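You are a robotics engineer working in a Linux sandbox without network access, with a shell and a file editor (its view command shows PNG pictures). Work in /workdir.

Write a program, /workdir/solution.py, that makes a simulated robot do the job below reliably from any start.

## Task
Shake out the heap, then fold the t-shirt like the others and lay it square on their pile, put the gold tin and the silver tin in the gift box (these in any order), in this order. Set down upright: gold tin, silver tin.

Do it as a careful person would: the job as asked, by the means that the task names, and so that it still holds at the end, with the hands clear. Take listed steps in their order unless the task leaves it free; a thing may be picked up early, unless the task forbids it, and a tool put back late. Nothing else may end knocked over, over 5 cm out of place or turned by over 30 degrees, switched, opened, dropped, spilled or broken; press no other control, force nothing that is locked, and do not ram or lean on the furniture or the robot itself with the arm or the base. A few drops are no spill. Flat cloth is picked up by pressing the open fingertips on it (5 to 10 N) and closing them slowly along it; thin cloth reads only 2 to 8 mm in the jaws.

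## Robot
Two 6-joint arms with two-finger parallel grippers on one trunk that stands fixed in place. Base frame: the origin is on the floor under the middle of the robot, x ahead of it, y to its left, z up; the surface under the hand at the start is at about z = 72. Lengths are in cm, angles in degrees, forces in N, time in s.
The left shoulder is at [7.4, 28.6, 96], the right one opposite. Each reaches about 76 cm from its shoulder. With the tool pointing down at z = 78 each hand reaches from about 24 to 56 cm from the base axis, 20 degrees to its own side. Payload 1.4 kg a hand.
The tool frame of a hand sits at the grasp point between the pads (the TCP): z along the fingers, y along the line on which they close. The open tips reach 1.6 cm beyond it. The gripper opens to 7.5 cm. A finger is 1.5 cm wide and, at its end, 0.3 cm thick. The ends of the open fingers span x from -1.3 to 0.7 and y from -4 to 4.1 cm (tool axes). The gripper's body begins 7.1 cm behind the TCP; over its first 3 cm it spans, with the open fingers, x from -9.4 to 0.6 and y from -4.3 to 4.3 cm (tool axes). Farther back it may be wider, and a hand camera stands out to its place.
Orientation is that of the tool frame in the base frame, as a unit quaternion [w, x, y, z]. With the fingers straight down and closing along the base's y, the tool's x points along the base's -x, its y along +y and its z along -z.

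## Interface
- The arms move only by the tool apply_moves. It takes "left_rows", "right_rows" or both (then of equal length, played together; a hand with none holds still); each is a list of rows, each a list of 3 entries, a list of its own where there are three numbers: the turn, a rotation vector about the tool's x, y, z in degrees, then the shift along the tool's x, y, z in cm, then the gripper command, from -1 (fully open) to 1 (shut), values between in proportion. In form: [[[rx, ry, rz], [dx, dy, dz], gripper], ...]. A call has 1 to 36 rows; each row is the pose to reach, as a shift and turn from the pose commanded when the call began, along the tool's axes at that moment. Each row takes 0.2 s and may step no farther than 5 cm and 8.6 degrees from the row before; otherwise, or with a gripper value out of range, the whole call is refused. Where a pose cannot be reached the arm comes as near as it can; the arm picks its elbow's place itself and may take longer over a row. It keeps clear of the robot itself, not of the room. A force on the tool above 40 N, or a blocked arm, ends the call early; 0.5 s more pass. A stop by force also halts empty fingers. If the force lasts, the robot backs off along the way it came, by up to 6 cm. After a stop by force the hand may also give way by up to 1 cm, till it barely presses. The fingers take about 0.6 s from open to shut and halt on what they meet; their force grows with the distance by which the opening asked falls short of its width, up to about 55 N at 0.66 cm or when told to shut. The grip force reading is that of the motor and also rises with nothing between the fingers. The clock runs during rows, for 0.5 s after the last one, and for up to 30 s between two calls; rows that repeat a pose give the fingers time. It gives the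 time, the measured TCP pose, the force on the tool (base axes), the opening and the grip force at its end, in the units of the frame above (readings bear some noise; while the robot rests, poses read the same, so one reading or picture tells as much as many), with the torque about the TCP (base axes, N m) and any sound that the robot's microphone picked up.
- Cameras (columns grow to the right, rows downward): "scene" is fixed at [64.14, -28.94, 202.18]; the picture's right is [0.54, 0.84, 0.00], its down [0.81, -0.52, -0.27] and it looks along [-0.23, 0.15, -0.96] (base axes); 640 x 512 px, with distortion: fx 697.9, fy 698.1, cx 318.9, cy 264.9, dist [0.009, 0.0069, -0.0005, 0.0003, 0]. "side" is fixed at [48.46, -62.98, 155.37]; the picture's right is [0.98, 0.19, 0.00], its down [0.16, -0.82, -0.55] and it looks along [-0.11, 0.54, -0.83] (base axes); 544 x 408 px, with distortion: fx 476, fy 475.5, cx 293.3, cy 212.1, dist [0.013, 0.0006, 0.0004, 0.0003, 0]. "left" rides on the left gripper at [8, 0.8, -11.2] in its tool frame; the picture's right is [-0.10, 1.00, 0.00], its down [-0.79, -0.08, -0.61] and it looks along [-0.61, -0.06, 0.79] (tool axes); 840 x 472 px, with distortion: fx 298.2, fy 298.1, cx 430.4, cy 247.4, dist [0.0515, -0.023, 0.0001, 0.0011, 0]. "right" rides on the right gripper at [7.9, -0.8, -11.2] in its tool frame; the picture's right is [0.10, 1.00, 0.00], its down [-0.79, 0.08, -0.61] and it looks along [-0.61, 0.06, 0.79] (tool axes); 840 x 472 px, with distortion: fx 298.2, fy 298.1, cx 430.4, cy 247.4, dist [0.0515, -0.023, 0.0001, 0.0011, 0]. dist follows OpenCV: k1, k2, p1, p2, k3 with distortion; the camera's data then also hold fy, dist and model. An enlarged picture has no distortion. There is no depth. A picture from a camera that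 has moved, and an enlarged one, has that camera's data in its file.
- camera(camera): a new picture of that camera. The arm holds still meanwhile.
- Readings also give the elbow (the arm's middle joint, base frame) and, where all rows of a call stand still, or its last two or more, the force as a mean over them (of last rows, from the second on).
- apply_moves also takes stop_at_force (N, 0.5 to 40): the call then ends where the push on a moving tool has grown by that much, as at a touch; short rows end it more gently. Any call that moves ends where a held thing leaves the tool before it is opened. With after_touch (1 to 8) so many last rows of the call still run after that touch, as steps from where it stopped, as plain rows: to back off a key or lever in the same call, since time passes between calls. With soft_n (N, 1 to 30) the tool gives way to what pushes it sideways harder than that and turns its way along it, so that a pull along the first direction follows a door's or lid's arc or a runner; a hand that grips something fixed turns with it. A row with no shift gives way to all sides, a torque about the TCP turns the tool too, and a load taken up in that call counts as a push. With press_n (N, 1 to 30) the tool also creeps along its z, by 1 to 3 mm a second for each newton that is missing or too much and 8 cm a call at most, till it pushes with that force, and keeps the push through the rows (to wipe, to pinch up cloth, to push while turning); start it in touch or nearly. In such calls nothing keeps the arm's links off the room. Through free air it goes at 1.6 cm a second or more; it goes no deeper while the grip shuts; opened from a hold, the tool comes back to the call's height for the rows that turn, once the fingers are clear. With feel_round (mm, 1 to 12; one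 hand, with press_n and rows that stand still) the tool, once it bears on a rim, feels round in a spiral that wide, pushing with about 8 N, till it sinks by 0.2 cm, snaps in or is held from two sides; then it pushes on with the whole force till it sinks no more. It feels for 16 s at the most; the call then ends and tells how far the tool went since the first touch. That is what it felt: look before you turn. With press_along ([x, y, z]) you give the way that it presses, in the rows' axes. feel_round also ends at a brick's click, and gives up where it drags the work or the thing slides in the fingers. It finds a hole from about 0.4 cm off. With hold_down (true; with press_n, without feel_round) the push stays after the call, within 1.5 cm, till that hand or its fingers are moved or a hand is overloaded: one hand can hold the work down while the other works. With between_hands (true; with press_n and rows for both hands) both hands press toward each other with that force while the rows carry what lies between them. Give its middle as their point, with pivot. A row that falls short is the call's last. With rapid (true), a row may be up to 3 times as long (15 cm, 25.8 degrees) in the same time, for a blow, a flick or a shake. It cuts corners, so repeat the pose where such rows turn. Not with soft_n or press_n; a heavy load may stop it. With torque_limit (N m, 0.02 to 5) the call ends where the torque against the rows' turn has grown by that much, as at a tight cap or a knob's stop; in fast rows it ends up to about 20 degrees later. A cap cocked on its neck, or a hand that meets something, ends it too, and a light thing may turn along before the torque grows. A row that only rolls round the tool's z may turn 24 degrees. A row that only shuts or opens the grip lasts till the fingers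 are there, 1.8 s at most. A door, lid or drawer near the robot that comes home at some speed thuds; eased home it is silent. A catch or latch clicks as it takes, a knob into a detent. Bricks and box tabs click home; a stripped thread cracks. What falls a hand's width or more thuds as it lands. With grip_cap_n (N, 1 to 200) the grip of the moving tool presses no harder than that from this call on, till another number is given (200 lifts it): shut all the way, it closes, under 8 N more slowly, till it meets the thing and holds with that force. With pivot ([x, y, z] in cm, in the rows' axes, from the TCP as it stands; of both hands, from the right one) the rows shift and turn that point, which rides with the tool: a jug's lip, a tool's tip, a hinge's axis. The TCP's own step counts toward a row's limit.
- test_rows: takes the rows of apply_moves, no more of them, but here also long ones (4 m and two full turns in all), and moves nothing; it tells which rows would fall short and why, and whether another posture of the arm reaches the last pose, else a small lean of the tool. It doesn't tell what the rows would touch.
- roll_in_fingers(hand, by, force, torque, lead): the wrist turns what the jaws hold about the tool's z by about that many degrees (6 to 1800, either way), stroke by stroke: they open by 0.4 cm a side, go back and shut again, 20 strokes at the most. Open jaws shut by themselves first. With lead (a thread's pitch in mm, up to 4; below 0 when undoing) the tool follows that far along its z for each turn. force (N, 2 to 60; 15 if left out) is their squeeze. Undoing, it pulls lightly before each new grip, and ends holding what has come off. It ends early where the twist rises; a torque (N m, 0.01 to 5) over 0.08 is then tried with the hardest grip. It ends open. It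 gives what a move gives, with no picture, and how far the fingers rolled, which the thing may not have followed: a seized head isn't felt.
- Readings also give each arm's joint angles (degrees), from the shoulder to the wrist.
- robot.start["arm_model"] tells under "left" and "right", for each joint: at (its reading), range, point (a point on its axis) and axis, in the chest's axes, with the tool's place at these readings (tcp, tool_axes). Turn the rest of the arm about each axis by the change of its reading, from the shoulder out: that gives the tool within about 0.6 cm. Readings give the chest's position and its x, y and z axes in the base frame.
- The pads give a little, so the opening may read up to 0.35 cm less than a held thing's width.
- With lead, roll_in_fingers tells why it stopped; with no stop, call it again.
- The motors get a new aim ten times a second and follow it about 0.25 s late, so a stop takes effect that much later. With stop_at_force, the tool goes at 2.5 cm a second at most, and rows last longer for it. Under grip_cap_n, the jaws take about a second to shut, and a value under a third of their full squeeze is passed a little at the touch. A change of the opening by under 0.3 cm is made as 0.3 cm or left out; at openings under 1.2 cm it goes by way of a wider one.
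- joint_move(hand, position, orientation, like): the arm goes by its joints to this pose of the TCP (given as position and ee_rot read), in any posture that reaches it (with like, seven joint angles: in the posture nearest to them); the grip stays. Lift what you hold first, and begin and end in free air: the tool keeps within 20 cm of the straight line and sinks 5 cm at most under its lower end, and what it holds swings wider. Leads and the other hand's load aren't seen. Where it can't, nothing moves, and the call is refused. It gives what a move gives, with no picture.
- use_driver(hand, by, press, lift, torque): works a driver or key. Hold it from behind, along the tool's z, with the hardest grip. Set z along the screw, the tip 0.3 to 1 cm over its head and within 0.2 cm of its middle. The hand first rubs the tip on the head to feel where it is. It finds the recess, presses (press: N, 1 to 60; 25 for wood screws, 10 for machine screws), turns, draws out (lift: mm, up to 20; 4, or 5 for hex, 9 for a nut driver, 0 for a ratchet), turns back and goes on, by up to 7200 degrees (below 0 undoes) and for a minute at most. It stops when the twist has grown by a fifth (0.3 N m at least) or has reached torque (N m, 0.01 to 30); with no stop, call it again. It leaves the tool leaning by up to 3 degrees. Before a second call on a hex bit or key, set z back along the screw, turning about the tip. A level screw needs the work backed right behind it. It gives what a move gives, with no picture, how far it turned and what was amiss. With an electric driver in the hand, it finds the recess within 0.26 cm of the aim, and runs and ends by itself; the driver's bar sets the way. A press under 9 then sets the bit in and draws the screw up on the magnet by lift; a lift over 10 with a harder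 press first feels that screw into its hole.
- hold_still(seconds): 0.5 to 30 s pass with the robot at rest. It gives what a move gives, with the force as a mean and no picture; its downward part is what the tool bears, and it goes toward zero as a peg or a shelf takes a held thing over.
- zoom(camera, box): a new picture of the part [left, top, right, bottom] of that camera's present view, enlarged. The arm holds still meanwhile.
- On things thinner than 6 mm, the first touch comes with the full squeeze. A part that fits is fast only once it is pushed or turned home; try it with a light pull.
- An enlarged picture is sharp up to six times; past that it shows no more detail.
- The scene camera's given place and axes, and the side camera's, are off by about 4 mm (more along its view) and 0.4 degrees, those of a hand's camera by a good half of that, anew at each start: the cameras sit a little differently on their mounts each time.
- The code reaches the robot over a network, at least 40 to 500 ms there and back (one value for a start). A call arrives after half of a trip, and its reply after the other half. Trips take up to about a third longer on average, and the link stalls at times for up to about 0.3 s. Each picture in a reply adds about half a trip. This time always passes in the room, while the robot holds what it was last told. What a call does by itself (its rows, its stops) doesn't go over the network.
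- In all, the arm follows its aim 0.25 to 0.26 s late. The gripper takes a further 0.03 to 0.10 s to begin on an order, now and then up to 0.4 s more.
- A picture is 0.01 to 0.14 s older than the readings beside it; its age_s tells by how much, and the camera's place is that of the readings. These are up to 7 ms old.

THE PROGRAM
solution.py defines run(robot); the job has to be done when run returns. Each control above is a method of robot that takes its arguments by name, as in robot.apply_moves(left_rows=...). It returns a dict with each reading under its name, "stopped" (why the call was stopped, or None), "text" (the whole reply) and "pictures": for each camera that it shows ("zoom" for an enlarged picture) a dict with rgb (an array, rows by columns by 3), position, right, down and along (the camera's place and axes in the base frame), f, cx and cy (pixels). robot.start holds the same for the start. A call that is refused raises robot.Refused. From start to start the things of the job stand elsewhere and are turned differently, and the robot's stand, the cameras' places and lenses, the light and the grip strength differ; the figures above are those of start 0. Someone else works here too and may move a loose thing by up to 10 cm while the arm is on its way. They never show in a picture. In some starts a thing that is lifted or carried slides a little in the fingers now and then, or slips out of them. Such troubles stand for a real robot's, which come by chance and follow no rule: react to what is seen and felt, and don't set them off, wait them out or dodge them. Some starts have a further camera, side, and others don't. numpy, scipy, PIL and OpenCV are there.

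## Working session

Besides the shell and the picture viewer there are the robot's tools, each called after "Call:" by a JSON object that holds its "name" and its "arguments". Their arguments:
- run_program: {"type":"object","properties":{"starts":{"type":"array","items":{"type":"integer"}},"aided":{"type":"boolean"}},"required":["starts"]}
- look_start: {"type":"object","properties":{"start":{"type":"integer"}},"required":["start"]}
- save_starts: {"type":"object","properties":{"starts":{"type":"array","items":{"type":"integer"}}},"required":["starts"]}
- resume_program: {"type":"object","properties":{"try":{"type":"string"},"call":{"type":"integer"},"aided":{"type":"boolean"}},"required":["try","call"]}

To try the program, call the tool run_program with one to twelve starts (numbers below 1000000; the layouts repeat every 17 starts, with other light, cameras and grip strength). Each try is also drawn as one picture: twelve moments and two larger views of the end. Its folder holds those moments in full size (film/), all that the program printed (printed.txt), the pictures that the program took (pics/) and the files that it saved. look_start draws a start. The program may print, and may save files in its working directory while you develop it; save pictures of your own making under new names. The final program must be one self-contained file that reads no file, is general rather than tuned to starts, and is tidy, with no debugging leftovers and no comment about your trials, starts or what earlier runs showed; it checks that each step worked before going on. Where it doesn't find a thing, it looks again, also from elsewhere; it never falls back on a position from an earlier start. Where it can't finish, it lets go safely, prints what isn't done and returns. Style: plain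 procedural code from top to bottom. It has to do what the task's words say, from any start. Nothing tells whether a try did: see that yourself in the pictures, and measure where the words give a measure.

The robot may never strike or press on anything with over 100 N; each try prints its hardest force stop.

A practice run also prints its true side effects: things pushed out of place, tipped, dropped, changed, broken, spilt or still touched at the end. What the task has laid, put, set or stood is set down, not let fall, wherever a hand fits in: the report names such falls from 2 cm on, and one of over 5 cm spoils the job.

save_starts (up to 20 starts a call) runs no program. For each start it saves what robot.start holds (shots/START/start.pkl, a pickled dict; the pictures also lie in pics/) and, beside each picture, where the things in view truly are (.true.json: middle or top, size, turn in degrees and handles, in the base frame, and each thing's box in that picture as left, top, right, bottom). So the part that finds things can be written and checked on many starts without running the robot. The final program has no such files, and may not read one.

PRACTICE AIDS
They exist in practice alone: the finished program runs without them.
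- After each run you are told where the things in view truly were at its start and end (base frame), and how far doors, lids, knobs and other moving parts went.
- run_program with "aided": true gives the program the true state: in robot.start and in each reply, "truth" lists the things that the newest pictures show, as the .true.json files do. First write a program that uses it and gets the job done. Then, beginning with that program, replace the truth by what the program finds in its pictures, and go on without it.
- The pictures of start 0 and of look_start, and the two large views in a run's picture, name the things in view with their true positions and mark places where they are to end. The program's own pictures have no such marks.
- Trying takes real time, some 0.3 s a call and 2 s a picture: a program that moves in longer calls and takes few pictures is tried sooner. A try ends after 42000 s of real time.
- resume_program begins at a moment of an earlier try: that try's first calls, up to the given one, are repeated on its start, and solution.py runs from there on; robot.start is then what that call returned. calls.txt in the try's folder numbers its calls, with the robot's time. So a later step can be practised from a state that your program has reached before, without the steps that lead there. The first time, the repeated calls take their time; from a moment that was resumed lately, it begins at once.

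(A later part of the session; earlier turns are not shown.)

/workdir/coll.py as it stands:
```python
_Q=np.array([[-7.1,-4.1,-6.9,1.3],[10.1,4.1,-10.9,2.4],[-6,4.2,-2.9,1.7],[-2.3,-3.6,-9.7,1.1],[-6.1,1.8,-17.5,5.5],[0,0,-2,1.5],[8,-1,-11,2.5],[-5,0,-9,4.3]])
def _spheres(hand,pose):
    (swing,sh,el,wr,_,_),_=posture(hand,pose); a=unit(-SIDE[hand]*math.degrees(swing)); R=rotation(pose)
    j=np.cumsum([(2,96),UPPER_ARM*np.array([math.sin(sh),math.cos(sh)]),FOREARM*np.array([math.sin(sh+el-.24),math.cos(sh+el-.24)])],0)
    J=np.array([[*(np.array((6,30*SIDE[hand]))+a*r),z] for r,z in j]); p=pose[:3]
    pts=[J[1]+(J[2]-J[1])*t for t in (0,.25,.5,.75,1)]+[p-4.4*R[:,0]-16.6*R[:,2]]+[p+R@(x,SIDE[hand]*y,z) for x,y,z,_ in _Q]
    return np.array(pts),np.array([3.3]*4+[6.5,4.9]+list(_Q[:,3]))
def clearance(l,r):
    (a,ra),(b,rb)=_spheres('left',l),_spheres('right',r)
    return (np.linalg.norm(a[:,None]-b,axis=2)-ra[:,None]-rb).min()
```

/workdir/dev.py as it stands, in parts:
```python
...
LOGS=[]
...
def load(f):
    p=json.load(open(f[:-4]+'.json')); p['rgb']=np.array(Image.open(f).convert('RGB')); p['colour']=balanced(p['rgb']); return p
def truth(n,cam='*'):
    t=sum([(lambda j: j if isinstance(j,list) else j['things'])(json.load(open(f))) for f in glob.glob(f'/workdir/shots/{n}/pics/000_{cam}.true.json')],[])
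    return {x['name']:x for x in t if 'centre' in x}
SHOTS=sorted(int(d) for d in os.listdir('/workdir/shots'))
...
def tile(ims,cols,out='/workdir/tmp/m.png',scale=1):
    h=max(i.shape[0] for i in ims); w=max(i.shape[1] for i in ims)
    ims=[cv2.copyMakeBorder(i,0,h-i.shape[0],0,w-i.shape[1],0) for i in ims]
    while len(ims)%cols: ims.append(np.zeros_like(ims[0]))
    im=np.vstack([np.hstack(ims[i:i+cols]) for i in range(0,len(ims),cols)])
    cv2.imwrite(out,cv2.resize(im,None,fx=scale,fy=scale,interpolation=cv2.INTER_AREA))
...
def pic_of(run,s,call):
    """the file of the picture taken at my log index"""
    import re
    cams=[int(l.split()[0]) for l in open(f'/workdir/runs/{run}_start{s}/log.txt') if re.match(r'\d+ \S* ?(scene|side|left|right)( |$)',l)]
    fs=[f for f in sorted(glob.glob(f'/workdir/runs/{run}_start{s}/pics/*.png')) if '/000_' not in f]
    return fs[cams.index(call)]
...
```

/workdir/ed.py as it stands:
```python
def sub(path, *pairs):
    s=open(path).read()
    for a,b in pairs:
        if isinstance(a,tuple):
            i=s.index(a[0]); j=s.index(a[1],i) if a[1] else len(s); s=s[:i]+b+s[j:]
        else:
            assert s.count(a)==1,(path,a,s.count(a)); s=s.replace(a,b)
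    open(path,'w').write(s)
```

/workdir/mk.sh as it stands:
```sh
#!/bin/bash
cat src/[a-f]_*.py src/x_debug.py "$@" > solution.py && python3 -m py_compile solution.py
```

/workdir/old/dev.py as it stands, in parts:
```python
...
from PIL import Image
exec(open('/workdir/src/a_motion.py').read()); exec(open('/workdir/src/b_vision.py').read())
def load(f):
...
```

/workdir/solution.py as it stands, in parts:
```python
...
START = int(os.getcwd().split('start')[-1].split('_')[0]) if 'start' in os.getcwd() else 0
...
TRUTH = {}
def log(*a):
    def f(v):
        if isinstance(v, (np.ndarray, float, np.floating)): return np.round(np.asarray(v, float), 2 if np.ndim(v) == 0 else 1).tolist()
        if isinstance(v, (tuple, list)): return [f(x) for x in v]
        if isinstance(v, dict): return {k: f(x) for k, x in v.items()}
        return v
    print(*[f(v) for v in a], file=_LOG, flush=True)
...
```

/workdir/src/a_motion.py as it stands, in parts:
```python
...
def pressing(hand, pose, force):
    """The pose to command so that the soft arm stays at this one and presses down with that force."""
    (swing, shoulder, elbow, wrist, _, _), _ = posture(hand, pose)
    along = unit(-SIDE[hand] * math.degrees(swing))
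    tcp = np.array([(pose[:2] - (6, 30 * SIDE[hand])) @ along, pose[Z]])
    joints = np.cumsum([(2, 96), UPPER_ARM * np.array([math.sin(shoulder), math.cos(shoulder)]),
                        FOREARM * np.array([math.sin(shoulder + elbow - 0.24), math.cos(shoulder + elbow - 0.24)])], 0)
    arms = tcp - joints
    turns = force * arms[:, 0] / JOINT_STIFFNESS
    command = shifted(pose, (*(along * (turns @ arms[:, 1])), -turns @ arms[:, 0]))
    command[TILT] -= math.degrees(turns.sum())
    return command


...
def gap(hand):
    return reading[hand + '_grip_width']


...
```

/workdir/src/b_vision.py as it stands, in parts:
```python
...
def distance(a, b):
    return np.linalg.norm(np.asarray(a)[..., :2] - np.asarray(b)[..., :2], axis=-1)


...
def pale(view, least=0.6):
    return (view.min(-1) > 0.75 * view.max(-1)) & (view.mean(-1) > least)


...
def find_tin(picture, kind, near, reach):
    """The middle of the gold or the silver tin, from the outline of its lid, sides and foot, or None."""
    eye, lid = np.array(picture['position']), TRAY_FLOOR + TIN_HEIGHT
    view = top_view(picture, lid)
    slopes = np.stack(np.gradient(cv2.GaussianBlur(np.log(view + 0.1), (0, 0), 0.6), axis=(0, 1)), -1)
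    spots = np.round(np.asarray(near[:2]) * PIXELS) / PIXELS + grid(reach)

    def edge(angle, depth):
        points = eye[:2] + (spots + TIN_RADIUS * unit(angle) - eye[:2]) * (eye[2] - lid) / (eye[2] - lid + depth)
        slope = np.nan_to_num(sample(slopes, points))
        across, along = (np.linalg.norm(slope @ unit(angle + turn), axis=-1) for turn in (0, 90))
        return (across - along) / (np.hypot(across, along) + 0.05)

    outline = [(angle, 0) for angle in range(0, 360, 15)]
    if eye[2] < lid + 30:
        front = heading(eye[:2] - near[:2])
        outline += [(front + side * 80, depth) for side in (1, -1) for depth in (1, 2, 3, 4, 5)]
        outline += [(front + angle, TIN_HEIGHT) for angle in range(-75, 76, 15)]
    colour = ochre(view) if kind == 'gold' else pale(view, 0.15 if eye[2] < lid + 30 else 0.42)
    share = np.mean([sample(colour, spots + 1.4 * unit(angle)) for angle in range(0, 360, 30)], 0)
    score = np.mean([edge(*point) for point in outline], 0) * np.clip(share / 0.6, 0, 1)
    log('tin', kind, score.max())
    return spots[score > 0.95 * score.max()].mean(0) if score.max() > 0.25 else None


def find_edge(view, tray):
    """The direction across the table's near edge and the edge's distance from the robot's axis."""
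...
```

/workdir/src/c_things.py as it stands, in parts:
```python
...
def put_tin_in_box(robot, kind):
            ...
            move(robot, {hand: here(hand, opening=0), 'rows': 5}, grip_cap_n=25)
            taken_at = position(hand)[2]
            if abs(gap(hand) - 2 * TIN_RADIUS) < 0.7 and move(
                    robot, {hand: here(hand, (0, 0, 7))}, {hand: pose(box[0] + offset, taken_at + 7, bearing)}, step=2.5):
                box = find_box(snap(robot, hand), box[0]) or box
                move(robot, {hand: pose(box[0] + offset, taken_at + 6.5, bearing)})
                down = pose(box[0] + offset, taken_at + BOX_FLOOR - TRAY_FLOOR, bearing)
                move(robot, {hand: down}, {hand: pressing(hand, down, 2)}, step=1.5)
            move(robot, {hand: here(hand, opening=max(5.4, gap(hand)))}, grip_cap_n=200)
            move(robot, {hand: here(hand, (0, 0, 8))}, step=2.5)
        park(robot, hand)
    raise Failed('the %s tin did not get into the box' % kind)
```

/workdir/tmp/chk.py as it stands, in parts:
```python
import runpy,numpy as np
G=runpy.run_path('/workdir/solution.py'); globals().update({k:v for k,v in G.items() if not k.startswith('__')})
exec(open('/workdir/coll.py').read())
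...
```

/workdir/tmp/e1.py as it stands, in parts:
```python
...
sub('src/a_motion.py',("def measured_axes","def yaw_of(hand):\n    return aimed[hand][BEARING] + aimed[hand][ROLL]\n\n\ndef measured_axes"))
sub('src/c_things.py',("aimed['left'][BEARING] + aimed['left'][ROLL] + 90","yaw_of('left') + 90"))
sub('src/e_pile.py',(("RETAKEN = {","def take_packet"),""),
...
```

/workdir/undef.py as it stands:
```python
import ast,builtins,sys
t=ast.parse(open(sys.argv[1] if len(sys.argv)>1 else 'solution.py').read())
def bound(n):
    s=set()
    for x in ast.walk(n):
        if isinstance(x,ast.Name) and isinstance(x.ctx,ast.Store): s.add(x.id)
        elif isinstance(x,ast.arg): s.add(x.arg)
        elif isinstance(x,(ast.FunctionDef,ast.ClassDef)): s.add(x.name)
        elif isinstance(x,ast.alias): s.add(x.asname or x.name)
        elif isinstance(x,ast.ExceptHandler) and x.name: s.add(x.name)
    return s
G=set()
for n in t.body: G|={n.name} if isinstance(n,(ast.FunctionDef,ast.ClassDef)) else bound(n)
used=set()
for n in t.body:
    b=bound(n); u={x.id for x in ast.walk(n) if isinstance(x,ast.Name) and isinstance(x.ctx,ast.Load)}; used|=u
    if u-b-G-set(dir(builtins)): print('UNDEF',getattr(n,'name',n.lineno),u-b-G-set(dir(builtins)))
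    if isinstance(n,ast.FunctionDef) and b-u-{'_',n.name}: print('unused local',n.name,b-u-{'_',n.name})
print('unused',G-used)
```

```bash
cd /workdir && for f in runs/0[345]*_start*/log.txt; do awk '/^[0-9]+ /{cam=$3; fn=$2} /^tin /{sub(/<.*/,"",fn); print fn, cam, $2, $3}' $f; done | sed 's/look_at/far/' | python3 -c "
import sys,collections,numpy as np
d=collections.defaultdict(list)
for l in sys.stdin:
    p=l.split()
    try: d[(p[0],'hand' if p[1] in('left','right') else p[1],p[2])].append(float(p[3]))
    except: pass
for k,v in d.items(): print(k,len(v),sorted(v)[:14],np.median(v))
"; ls tmp/*.py; cat dev.py
```

```text
('locate_tin', 'scene', 'gold') 85 [0.0, 0.0, 0.23, 0.24, 0.24, 0.24, 0.24, 0.67, 0.68, 0.68, 0.72, 0.72, 0.73, 0.73] 0.77
('locate_tin', 'scene', 'silver') 80 [0.0, 0.0, 0.33, 0.33, 0.33, 0.34, 0.37, 0.37, 0.37, 0.45, 0.45, 0.46, 0.65, 0.66] 0.77
('put_tin_in_box', 'hand', 'gold') 39 [0.01, 0.02, 0.08, 0.08, 0.08, 0.09, 0.09, 0.1, 0.1, 0.11, 0.11, 0.11, 0.12, 0.13] 0.23
('far', 'hand', 'gold') 7 [0.39, 0.39, 0.4, 0.4, 0.43, 0.54, 0.69] 0.4
('park', 't=116/90', 'silver') 1 [0.49] 0.49
('park', 't=129/99', 'silver') 1 [0.55] 0.55
('park', 't=142/107', 'silver') 1 [0.52] 0.52
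('park', 't=155/116', 'silver') 1 [0.49] 0.49
('park', 't=168/125', 'silver') 1 [0.53] 0.53
('put_tin_in_box', 'hand', 'silver') 22 [0.1, 0.12, 0.13, 0.13, 0.14, 0.15, 0.28, 0.28, 0.32, 0.34, 0.34, 0.39, 0.39, 0.39] 0.365
('park', 't=237/289', 'silver') 1 [0.46] 0.46
('park', 't=262/304', 'silver') 1 [0.44] 0.44
('far', 'hand', 'silver') 3 [0.42, 0.5, 0.54] 0.5
('park', 't=269/309', 'gold') 1 [0.53] 0.53
tmp/bp.py
tmp/chk.py
tmp/cl.py
tmp/cr.py
tmp/e.py
tmp/e1.py
tmp/feas.py
tmp/fitcoll.py
tmp/h1.py
tmp/h2.py
tmp/hd.py
tmp/hf.py
tmp/k1.py
tmp/k2.py
tmp/lay.py
tmp/lean.py
tmp/mf.py
tmp/p1.py
tmp/p2.py
tmp/pl.py
tmp/pr.py
tmp/rd.py
tmp/reach.py
tmp/sv.py
tmp/t.py
tmp/tray1.py
tmp/trayset.py
import os,json,glob,sys,pickle
import numpy as np, cv2
from PIL import Image
for _f in sorted(glob.glob('/workdir/src/[a-e]_*.py')): exec(open(_f).read())
def log(*a): LOGS.append(a)
LOGS=[]
def dump(*a,**k): pass
def load(f):
    p=json.load(open(f[:-4]+'.json')); p['rgb']=np.array(Image.open(f).convert('RGB')); p['colour']=balanced(p['rgb']); return p
def truth(n,cam='*'):
    t=sum([(lambda j: j if isinstance(j,list) else j['things'])(json.load(open(f))) for f in glob.glob(f'/workdir/shots/{n}/pics/000_{cam}.true.json')],[])
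    return {x['name']:x for x in t if 'centre' in x}
SHOTS=sorted(int(d) for d in os.listdir('/workdir/shots'))
def fine(p,z,box,k=12):
    X_,Y_=np.meshgrid(np.arange(box[1],box[0],-1/k),np.arange(box[3],box[2],-1/k),indexing='ij')
    px=project(p,np.dstack([X_,Y_,np.full_like(X_,z)]))
    im=cv2.remap(p['rgb'],np.nan_to_num(px,nan=-99).astype(np.float32),None,cv2.INTER_CUBIC)[:,:,::-1].copy()
    for x in range(int(np.ceil(box[0]/5))*5,box[1],5):
        r=int((box[1]-x)*k); im[min(r,len(im)-1),::4]=(0,0,255); cv2.putText(im,str(x),(0,r),0,0.4,(0,0,255))
    for y in range(int(np.ceil(box[2]/5))*5,box[3],5):
        c=min(int((box[3]-y)*k),im.shape[1]-1); im[::4,c]=(0,0,255); cv2.putText(im,str(y),(c,10),0,0.4,(0,0,255))
    return im
def corners_of(c,a,size): return turned(np.array([(1,1),(1,-1),(-1,-1),(-1,1)])*np.array(size)/2,a)+c
def show(view,lines=(),masks=(),box=(20,80,-60,25),text='',points=()):
    im=np.clip(np.nan_to_num(view)*215,0,255).astype(np.uint8)[:,:,::-1].copy()
    px=lambda p:(int((p[1]+110)*PIXELS),int((p[0]+40)*PIXELS))
    for m,c in zip(masks,((0,255,255),(255,0,255),(0,128,255))):
        cv2.drawContours(im,cv2.findContours(m.astype(np.uint8),cv2.RETR_LIST,cv2.CHAIN_APPROX_NONE)[0],-1,c,1)
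    for P in lines: cv2.polylines(im,[np.array([px(p) for p in P])],True,(0,0,255),1)
    for p in points:
        if p is not None: cv2.circle(im,px(p),3,(0,0,255),-1)
    a,b=px((box[0],box[2])),px((box[1],box[3]))
    im=im[a[1]:b[1],a[0]:b[0]][::-1,::-1].copy()
    cv2.putText(im,text,(2,12),0,0.42,(255,0,0),1); return im
def tile(ims,cols,out='/workdir/tmp/m.png',scale=1):
    h=max(i.shape[0] for i in ims); w=max(i.shape[1] for i in ims)
    ims=[cv2.copyMakeBorder(i,0,h-i.shape[0],0,w-i.shape[1],0) for i in ims]
    while len(ims)%cols: ims.append(np.zeros_like(ims[0]))
    im=np.vstack([np.hstack(ims[i:i+cols]) for i in range(0,len(ims),cols)])
    cv2.imwrite(out,cv2.resize(im,None,fx=scale,fy=scale,interpolation=cv2.INTER_AREA))
exec(open('/workdir/coll.py').read())
def load_hand(f,hand='right',opening=7.5):
    """a hand picture with the gripper blanked (pose rebuilt from the camera's)"""
    p=load(f); s=SIDE[hand]
    C=np.array([[-0.10*s,1,0],[-0.79,-0.08*s,-0.61],[-0.61,-0.06*s,0.79]]).T
    W=np.array([p['right'],p['down'],p['along']]).T
    R=Rotation.from_matrix(W@np.linalg.inv(C)); q=R.as_quat()
    reading[hand+'_ee_rot']=[q[3],*q[:3]]; reading[hand+'_position']=(np.array(p['position'])-R.apply([8,0.8*s,-11.2])).tolist(); reading[hand+'_grip_width']=opening
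    blank_gripper(p,hand); take_measured_pose(hand); return p
def pic_of(run,s,call):
    """the file of the picture taken at my log index"""
    import re
    cams=[int(l.split()[0]) for l in open(f'/workdir/runs/{run}_start{s}/log.txt') if re.match(r'\d+ \S* ?(scene|side|left|right)( |$)',l)]
    fs=[f for f in sorted(glob.glob(f'/workdir/runs/{run}_start{s}/pics/*.png')) if '/000_' not in f]
    return fs[cams.index(call)]
def state_of(run,s,call):
    f=max(x for x in glob.glob(f'/workdir/runs/{run}_start{s}/d_*.pkl') if int(x.split('d_')[-1][:3])<=call)
    d=pickle.load(open(f,'rb')); v=np.full((*MAP_X.shape,3),np.nan,np.float32); v[200:540,140:620]=d['view']
    place.update(d['place']); aimed.update(d['aimed']); reading.update(d['reading'])
    place['free']=MAP_X>max(place['edge']+1,23)
    zone=(MAP_X>place['edge']-1)&(depth_in(MAP,*place['pile'][:2],BOARD_SIZE)<-1)
    return v,patches((cloth_colour(v)|badge(v))&zone,60)[0],d['truth']
START=0
```

```bash
cd /workdir && for f in runs/0[345]*_start*/log.txt; do s=$(awk '/^[0-9]+ /{cam=$3; fn=$2} /^tin /{sub(/<.*/,"",fn); if(fn=="put_tin_in_box") printf "%s:%s ", substr($2,1,1), $3}' $f); [ -n "$s" ] && echo $(dirname $f) $s; done
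```

```text
runs/033_start11 g:0.1 g:0.08 g:0.1 g:0.09 g:0.08
runs/033_start12 g:0.13 g:0.08 g:0.09 g:0.02 g:0.01
runs/033_start16 g:0.64 s:0.48 s:0.34 s:0.13 s:0.12 s:0.1
runs/033_start8 g:0.63 s:0.39
runs/033_start9 g:0.66 g:0.67 g:0.67 g:0.67 g:0.66
runs/034_start11 g:0.11 g:0.12 g:0.11 g:0.13 g:0.11
runs/034_start12 g:0.67 s:0.52
runs/034_start8 g:0.21 g:0.21 g:0.23 g:0.2 g:0.21
runs/034_start9 g:0.42 s:0.39
runs/038_start12 g:0.66 s:0.45
runs/048_start0 g:0.54 s:0.32
runs/048_start12 g:0.67 s:0.55
runs/048_start15 g:0.68 s:0.47
runs/048_start9 g:0.59 s:0.39
runs/054_start51 g:0.62 s:0.42
runs/054_start55 g:0.39 s:0.63
runs/054_start56 g:0.57 s:0.28 s:0.13 s:0.14 s:0.28 s:0.15
runs/054_start62 g:0.51 s:0.34
runs/054_start63 g:0.68 s:0.55
```

```bash
cd /workdir && for f in runs/0[345]*_start*/log.txt; do s=$(awk '/^[0-9]+ /{cam=$3; fn=$2; n=$1} /^tin /{sub(/<.*/,"",fn); if(fn=="locate_tin" && $3<0.7) printf "%s@%s:%s ", substr($2,1,1), n, $3}' $f); [ -n "$s" ] && echo $(dirname $f) $s; done
cat > tmp/tn.py <<'E'
exec(open('/workdir/dev.py').read())
out=[]
for n in SHOTS:
    T=truth(n); p=load(f'/workdir/shots/{n}/pics/000_scene.png')
    tray=[v for k,v in T.items() if 'tray' in k][0]['centre']
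    for kind in('gold','silver'):
        t=[v for k,v in T.items() if kind in k][0]['centre']; r=find_tin(p,kind,np.array(tray[:2]),22)
        out.append((round(LOGS[-1][2],2),n,kind[0],None if r is None else round(float(distance(r,t)),1)))
print([tuple(map(lambda v: v if not hasattr(v,'item') else v.item(),o)) for o in sorted(out)[:8]], max(o[3] or 99 for o in out))
E
python3 tmp/tn.py
python3 - <<'E'
exec(open('/workdir/dev.py').read())
ims=[]
for c in (417,420):
    f=pic_of('054',56,c); print(f); im=cv2.imread(f); ims.append(im)
tile(ims,2)
E
tail -5 runs/054_start56/printed.txt; ls runs/054_start56 | grep -v '^[dvz]_'
```

```text
runs/033_start11 s@63:0.66 s@68:0.65 s@73:0.67 s@78:0.66 s@83:0.66
runs/033_start12 g@63:0.24 g@71:0.24 g@79:0.24 g@87:0.23 g@95:0.24
runs/033_start16 s@66:0.45 s@91:0.46 s@116:0.45
runs/034_start11 s@63:0.69 s@68:0.69 s@73:0.69 s@78:0.69 s@83:0.68
runs/034_start12 g@73:0.68
runs/034_start9 g@121:0.0 g@134:0.0 s@138:0.0 s@151:0.0
runs/038_start12 g@172:0.67
runs/048_start12 g@283:0.68
runs/054_start56 s@403:0.37 s@416:0.37 s@417:0.37 s@426:0.33 s@431:0.33 s@436:0.34 s@445:0.33
runs/054_start63 s@17:0.69 s@30:0.68 s@31:0.68
/workdir/runs/054_start56/pics/456_scene.png
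/workdir/runs/054_start56/pics/459_left.png
Not done: putting the silver tin in the gift box; the silver tin did not get into the box.
calls.txt
film
film.png
log.txt
pics
printed.txt
solution.pyTraceback (most recent call last):
  File "/workdir/tmp/tn.py", line 5, in <module>
    tray=[v for k,v in T.items() if 'tray' in k][0]['centre']
         ~~~~~~~~~~~~~~~~~~~~~~~~~~~~~~~~~~~~~~~^^^
IndexError: list index out of range
```

View /workdir/tmp/m.png

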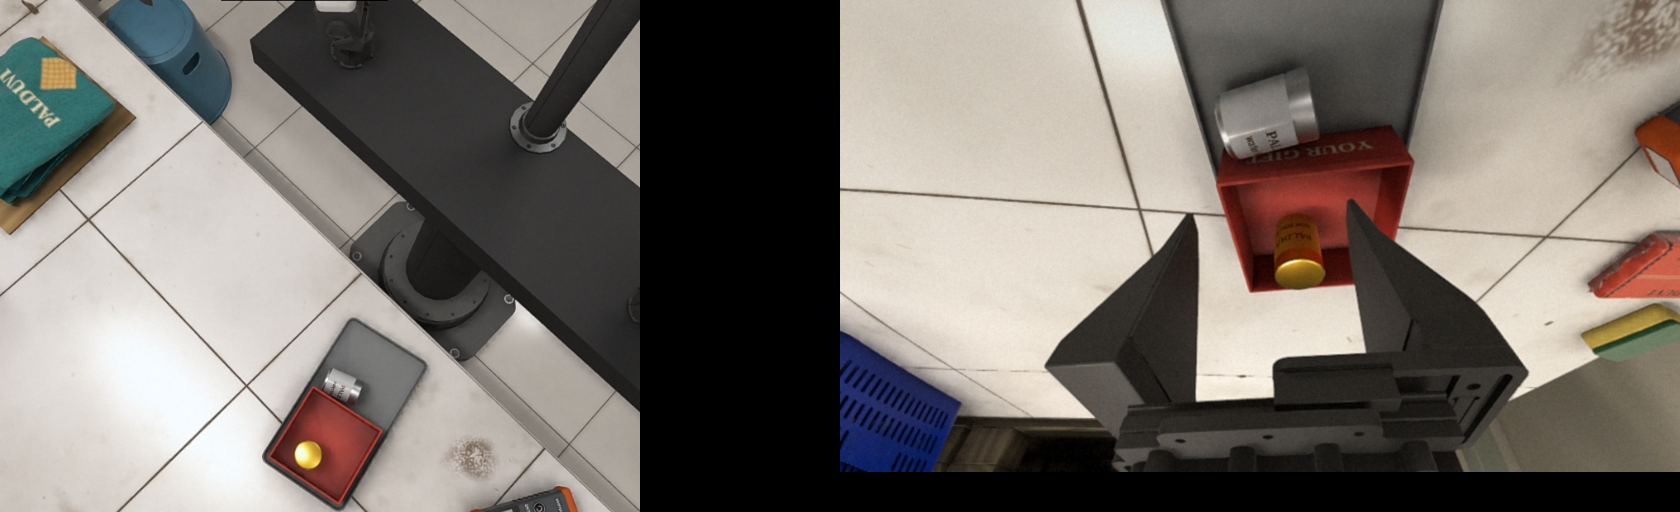

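```bash
cd /workdir && sed -i "s/tray=\[v for k,v in T.items() if 'tray' in k\]\[0\]\['centre'\]/tray=[v for k,v in T.items() if 'gold' in k][0]['centre']/" tmp/tn.py && python3 tmp/tn.py
python3 - <<'E'
from ed import sub
sub('src/b_vision.py',
 ("""    outline = [(angle, 0) for angle in range(0, 360, 15)]
    if eye[2] < lid + 30:
""","""    close = eye[2] < lid + 30
    outline = [(angle, 0) for angle in range(0, 360, 15)]
    if close:
"""),
 ("pale(view, 0.15 if eye[2] < lid + 30 else 0.42)","pale(view, 0.15 if close else 0.42)"),
 ("if score.max() > 0.25 else None\n\n\ndef find_edge","if score.max() > (0.22 if close else 0.38) else None\n\n\ndef find_edge"))
sub('src/c_things.py',
 ("opening=max(5.4, gap(hand)))","opening=np.clip(gap(hand) + 1.4, 5.4, 7.5))"))
sub('src/a_motion.py',("(swing, shoulder, elbow, wrist, _, _), _ = posture","(swing, shoulder, elbow, *_), _ = posture"))
E
cat > clean.py <<'E'
"""writes the solution without any debugging statement"""
import ast,glob,re,sys
src=''.join(open(f).read() for f in sorted(glob.glob('/workdir/src/[a-f]_*.py')))
lines=src.split('\n'); drop=set()
for n in ast.walk(ast.parse(src)):
    if isinstance(n,ast.Expr) and isinstance(n.value,ast.Call) and getattr(n.value.func,'id','') in('log','dump','zoom'):
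        drop|=set(range(n.lineno-1,n.end_lineno))
out='\n'.join(l for i,l in enumerate(lines) if i not in drop)
compile(out,'s','exec')
assert not re.search(r'\b(log|dump|zoom|which|TRUTH|START|shirt_truth)\(',out.replace('np.log(',''))
open(sys.argv[1] if len(sys.argv)>1 else '/workdir/solution.py','w').write(out); print(len(out.split('\n')),'lines')
E
python3 clean.py tmp/clean_solution.py; ./mk.sh; python3 undef.py
```

```text
[(0.31, 26, 'g', 3.7), (0.6, 19, 's', 1.0), (0.63, 2, 's', 0.3), (0.64, 10, 'g', 0.9), (0.64, 35, 'g', 0.5), (0.65, 1, 'g', 0.4), (0.65, 5, 's', 1.0), (0.65, 38, 'g', 0.7)] 99
1531 lines
unused {'resume', 'X', 'Y'}
```

```bash
cd /workdir && for r in 035 038 048 049 050 051 052 053 054; do n=$(ls -d runs/${r}_* 2>/dev/null| wc -l); echo -n "$r n=$n: "; for f in runs/${r}_start*/log.txt; do grep -o 't=[0-9]*/[0-9]*' $f | awk -F'[=/]' '$2>=60&&!a{a=$2;b=$3} $2<=250{c=$2;d=$3} END{if(c>a)printf "%.1f ", (d-b)/(c-a)}'; done; echo; done; nproc; uptime
```

```text
035 n=10: 6.4 7.0 1.8 0.9 2.3 7.2 6.2 7.2 1.1 6.0 
038 n=11: 8.0 9.8 1.3 9.1 9.3 1.1 9.3 9.1 8.3 1.1 10.3 
048 n=10: 11.9 12.7 10.9 11.6 10.8 10.7 12.1 11.8 11.1 12.7 
049 n=4: 1.2 1.1 1.1 1.4 
050 n=10: 12.6 13.1 12.8 12.3 14.4 12.3 12.0 12.7 14.0 13.8 
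051 n=1: 
052 n=1: 
053 n=1: 
054 n=8: 9.3 10.4 8.8 8.9 10.5 2.3 0.9 
2
 05:34:34 up  8:41,  0 users,  load average: 0.18, 0.16, 0.06
```

```bash
cd /workdir && sed -i 's/^LIMIT = .*/LIMIT = [9500]/' src/x_debug.py && ./mk.sh && rm -rf old/src_058 && cp -r src old/src_058; df -h /workdir | tail -1
```

```text
/dev/vda        252G  4.1G   78G   5% /
```

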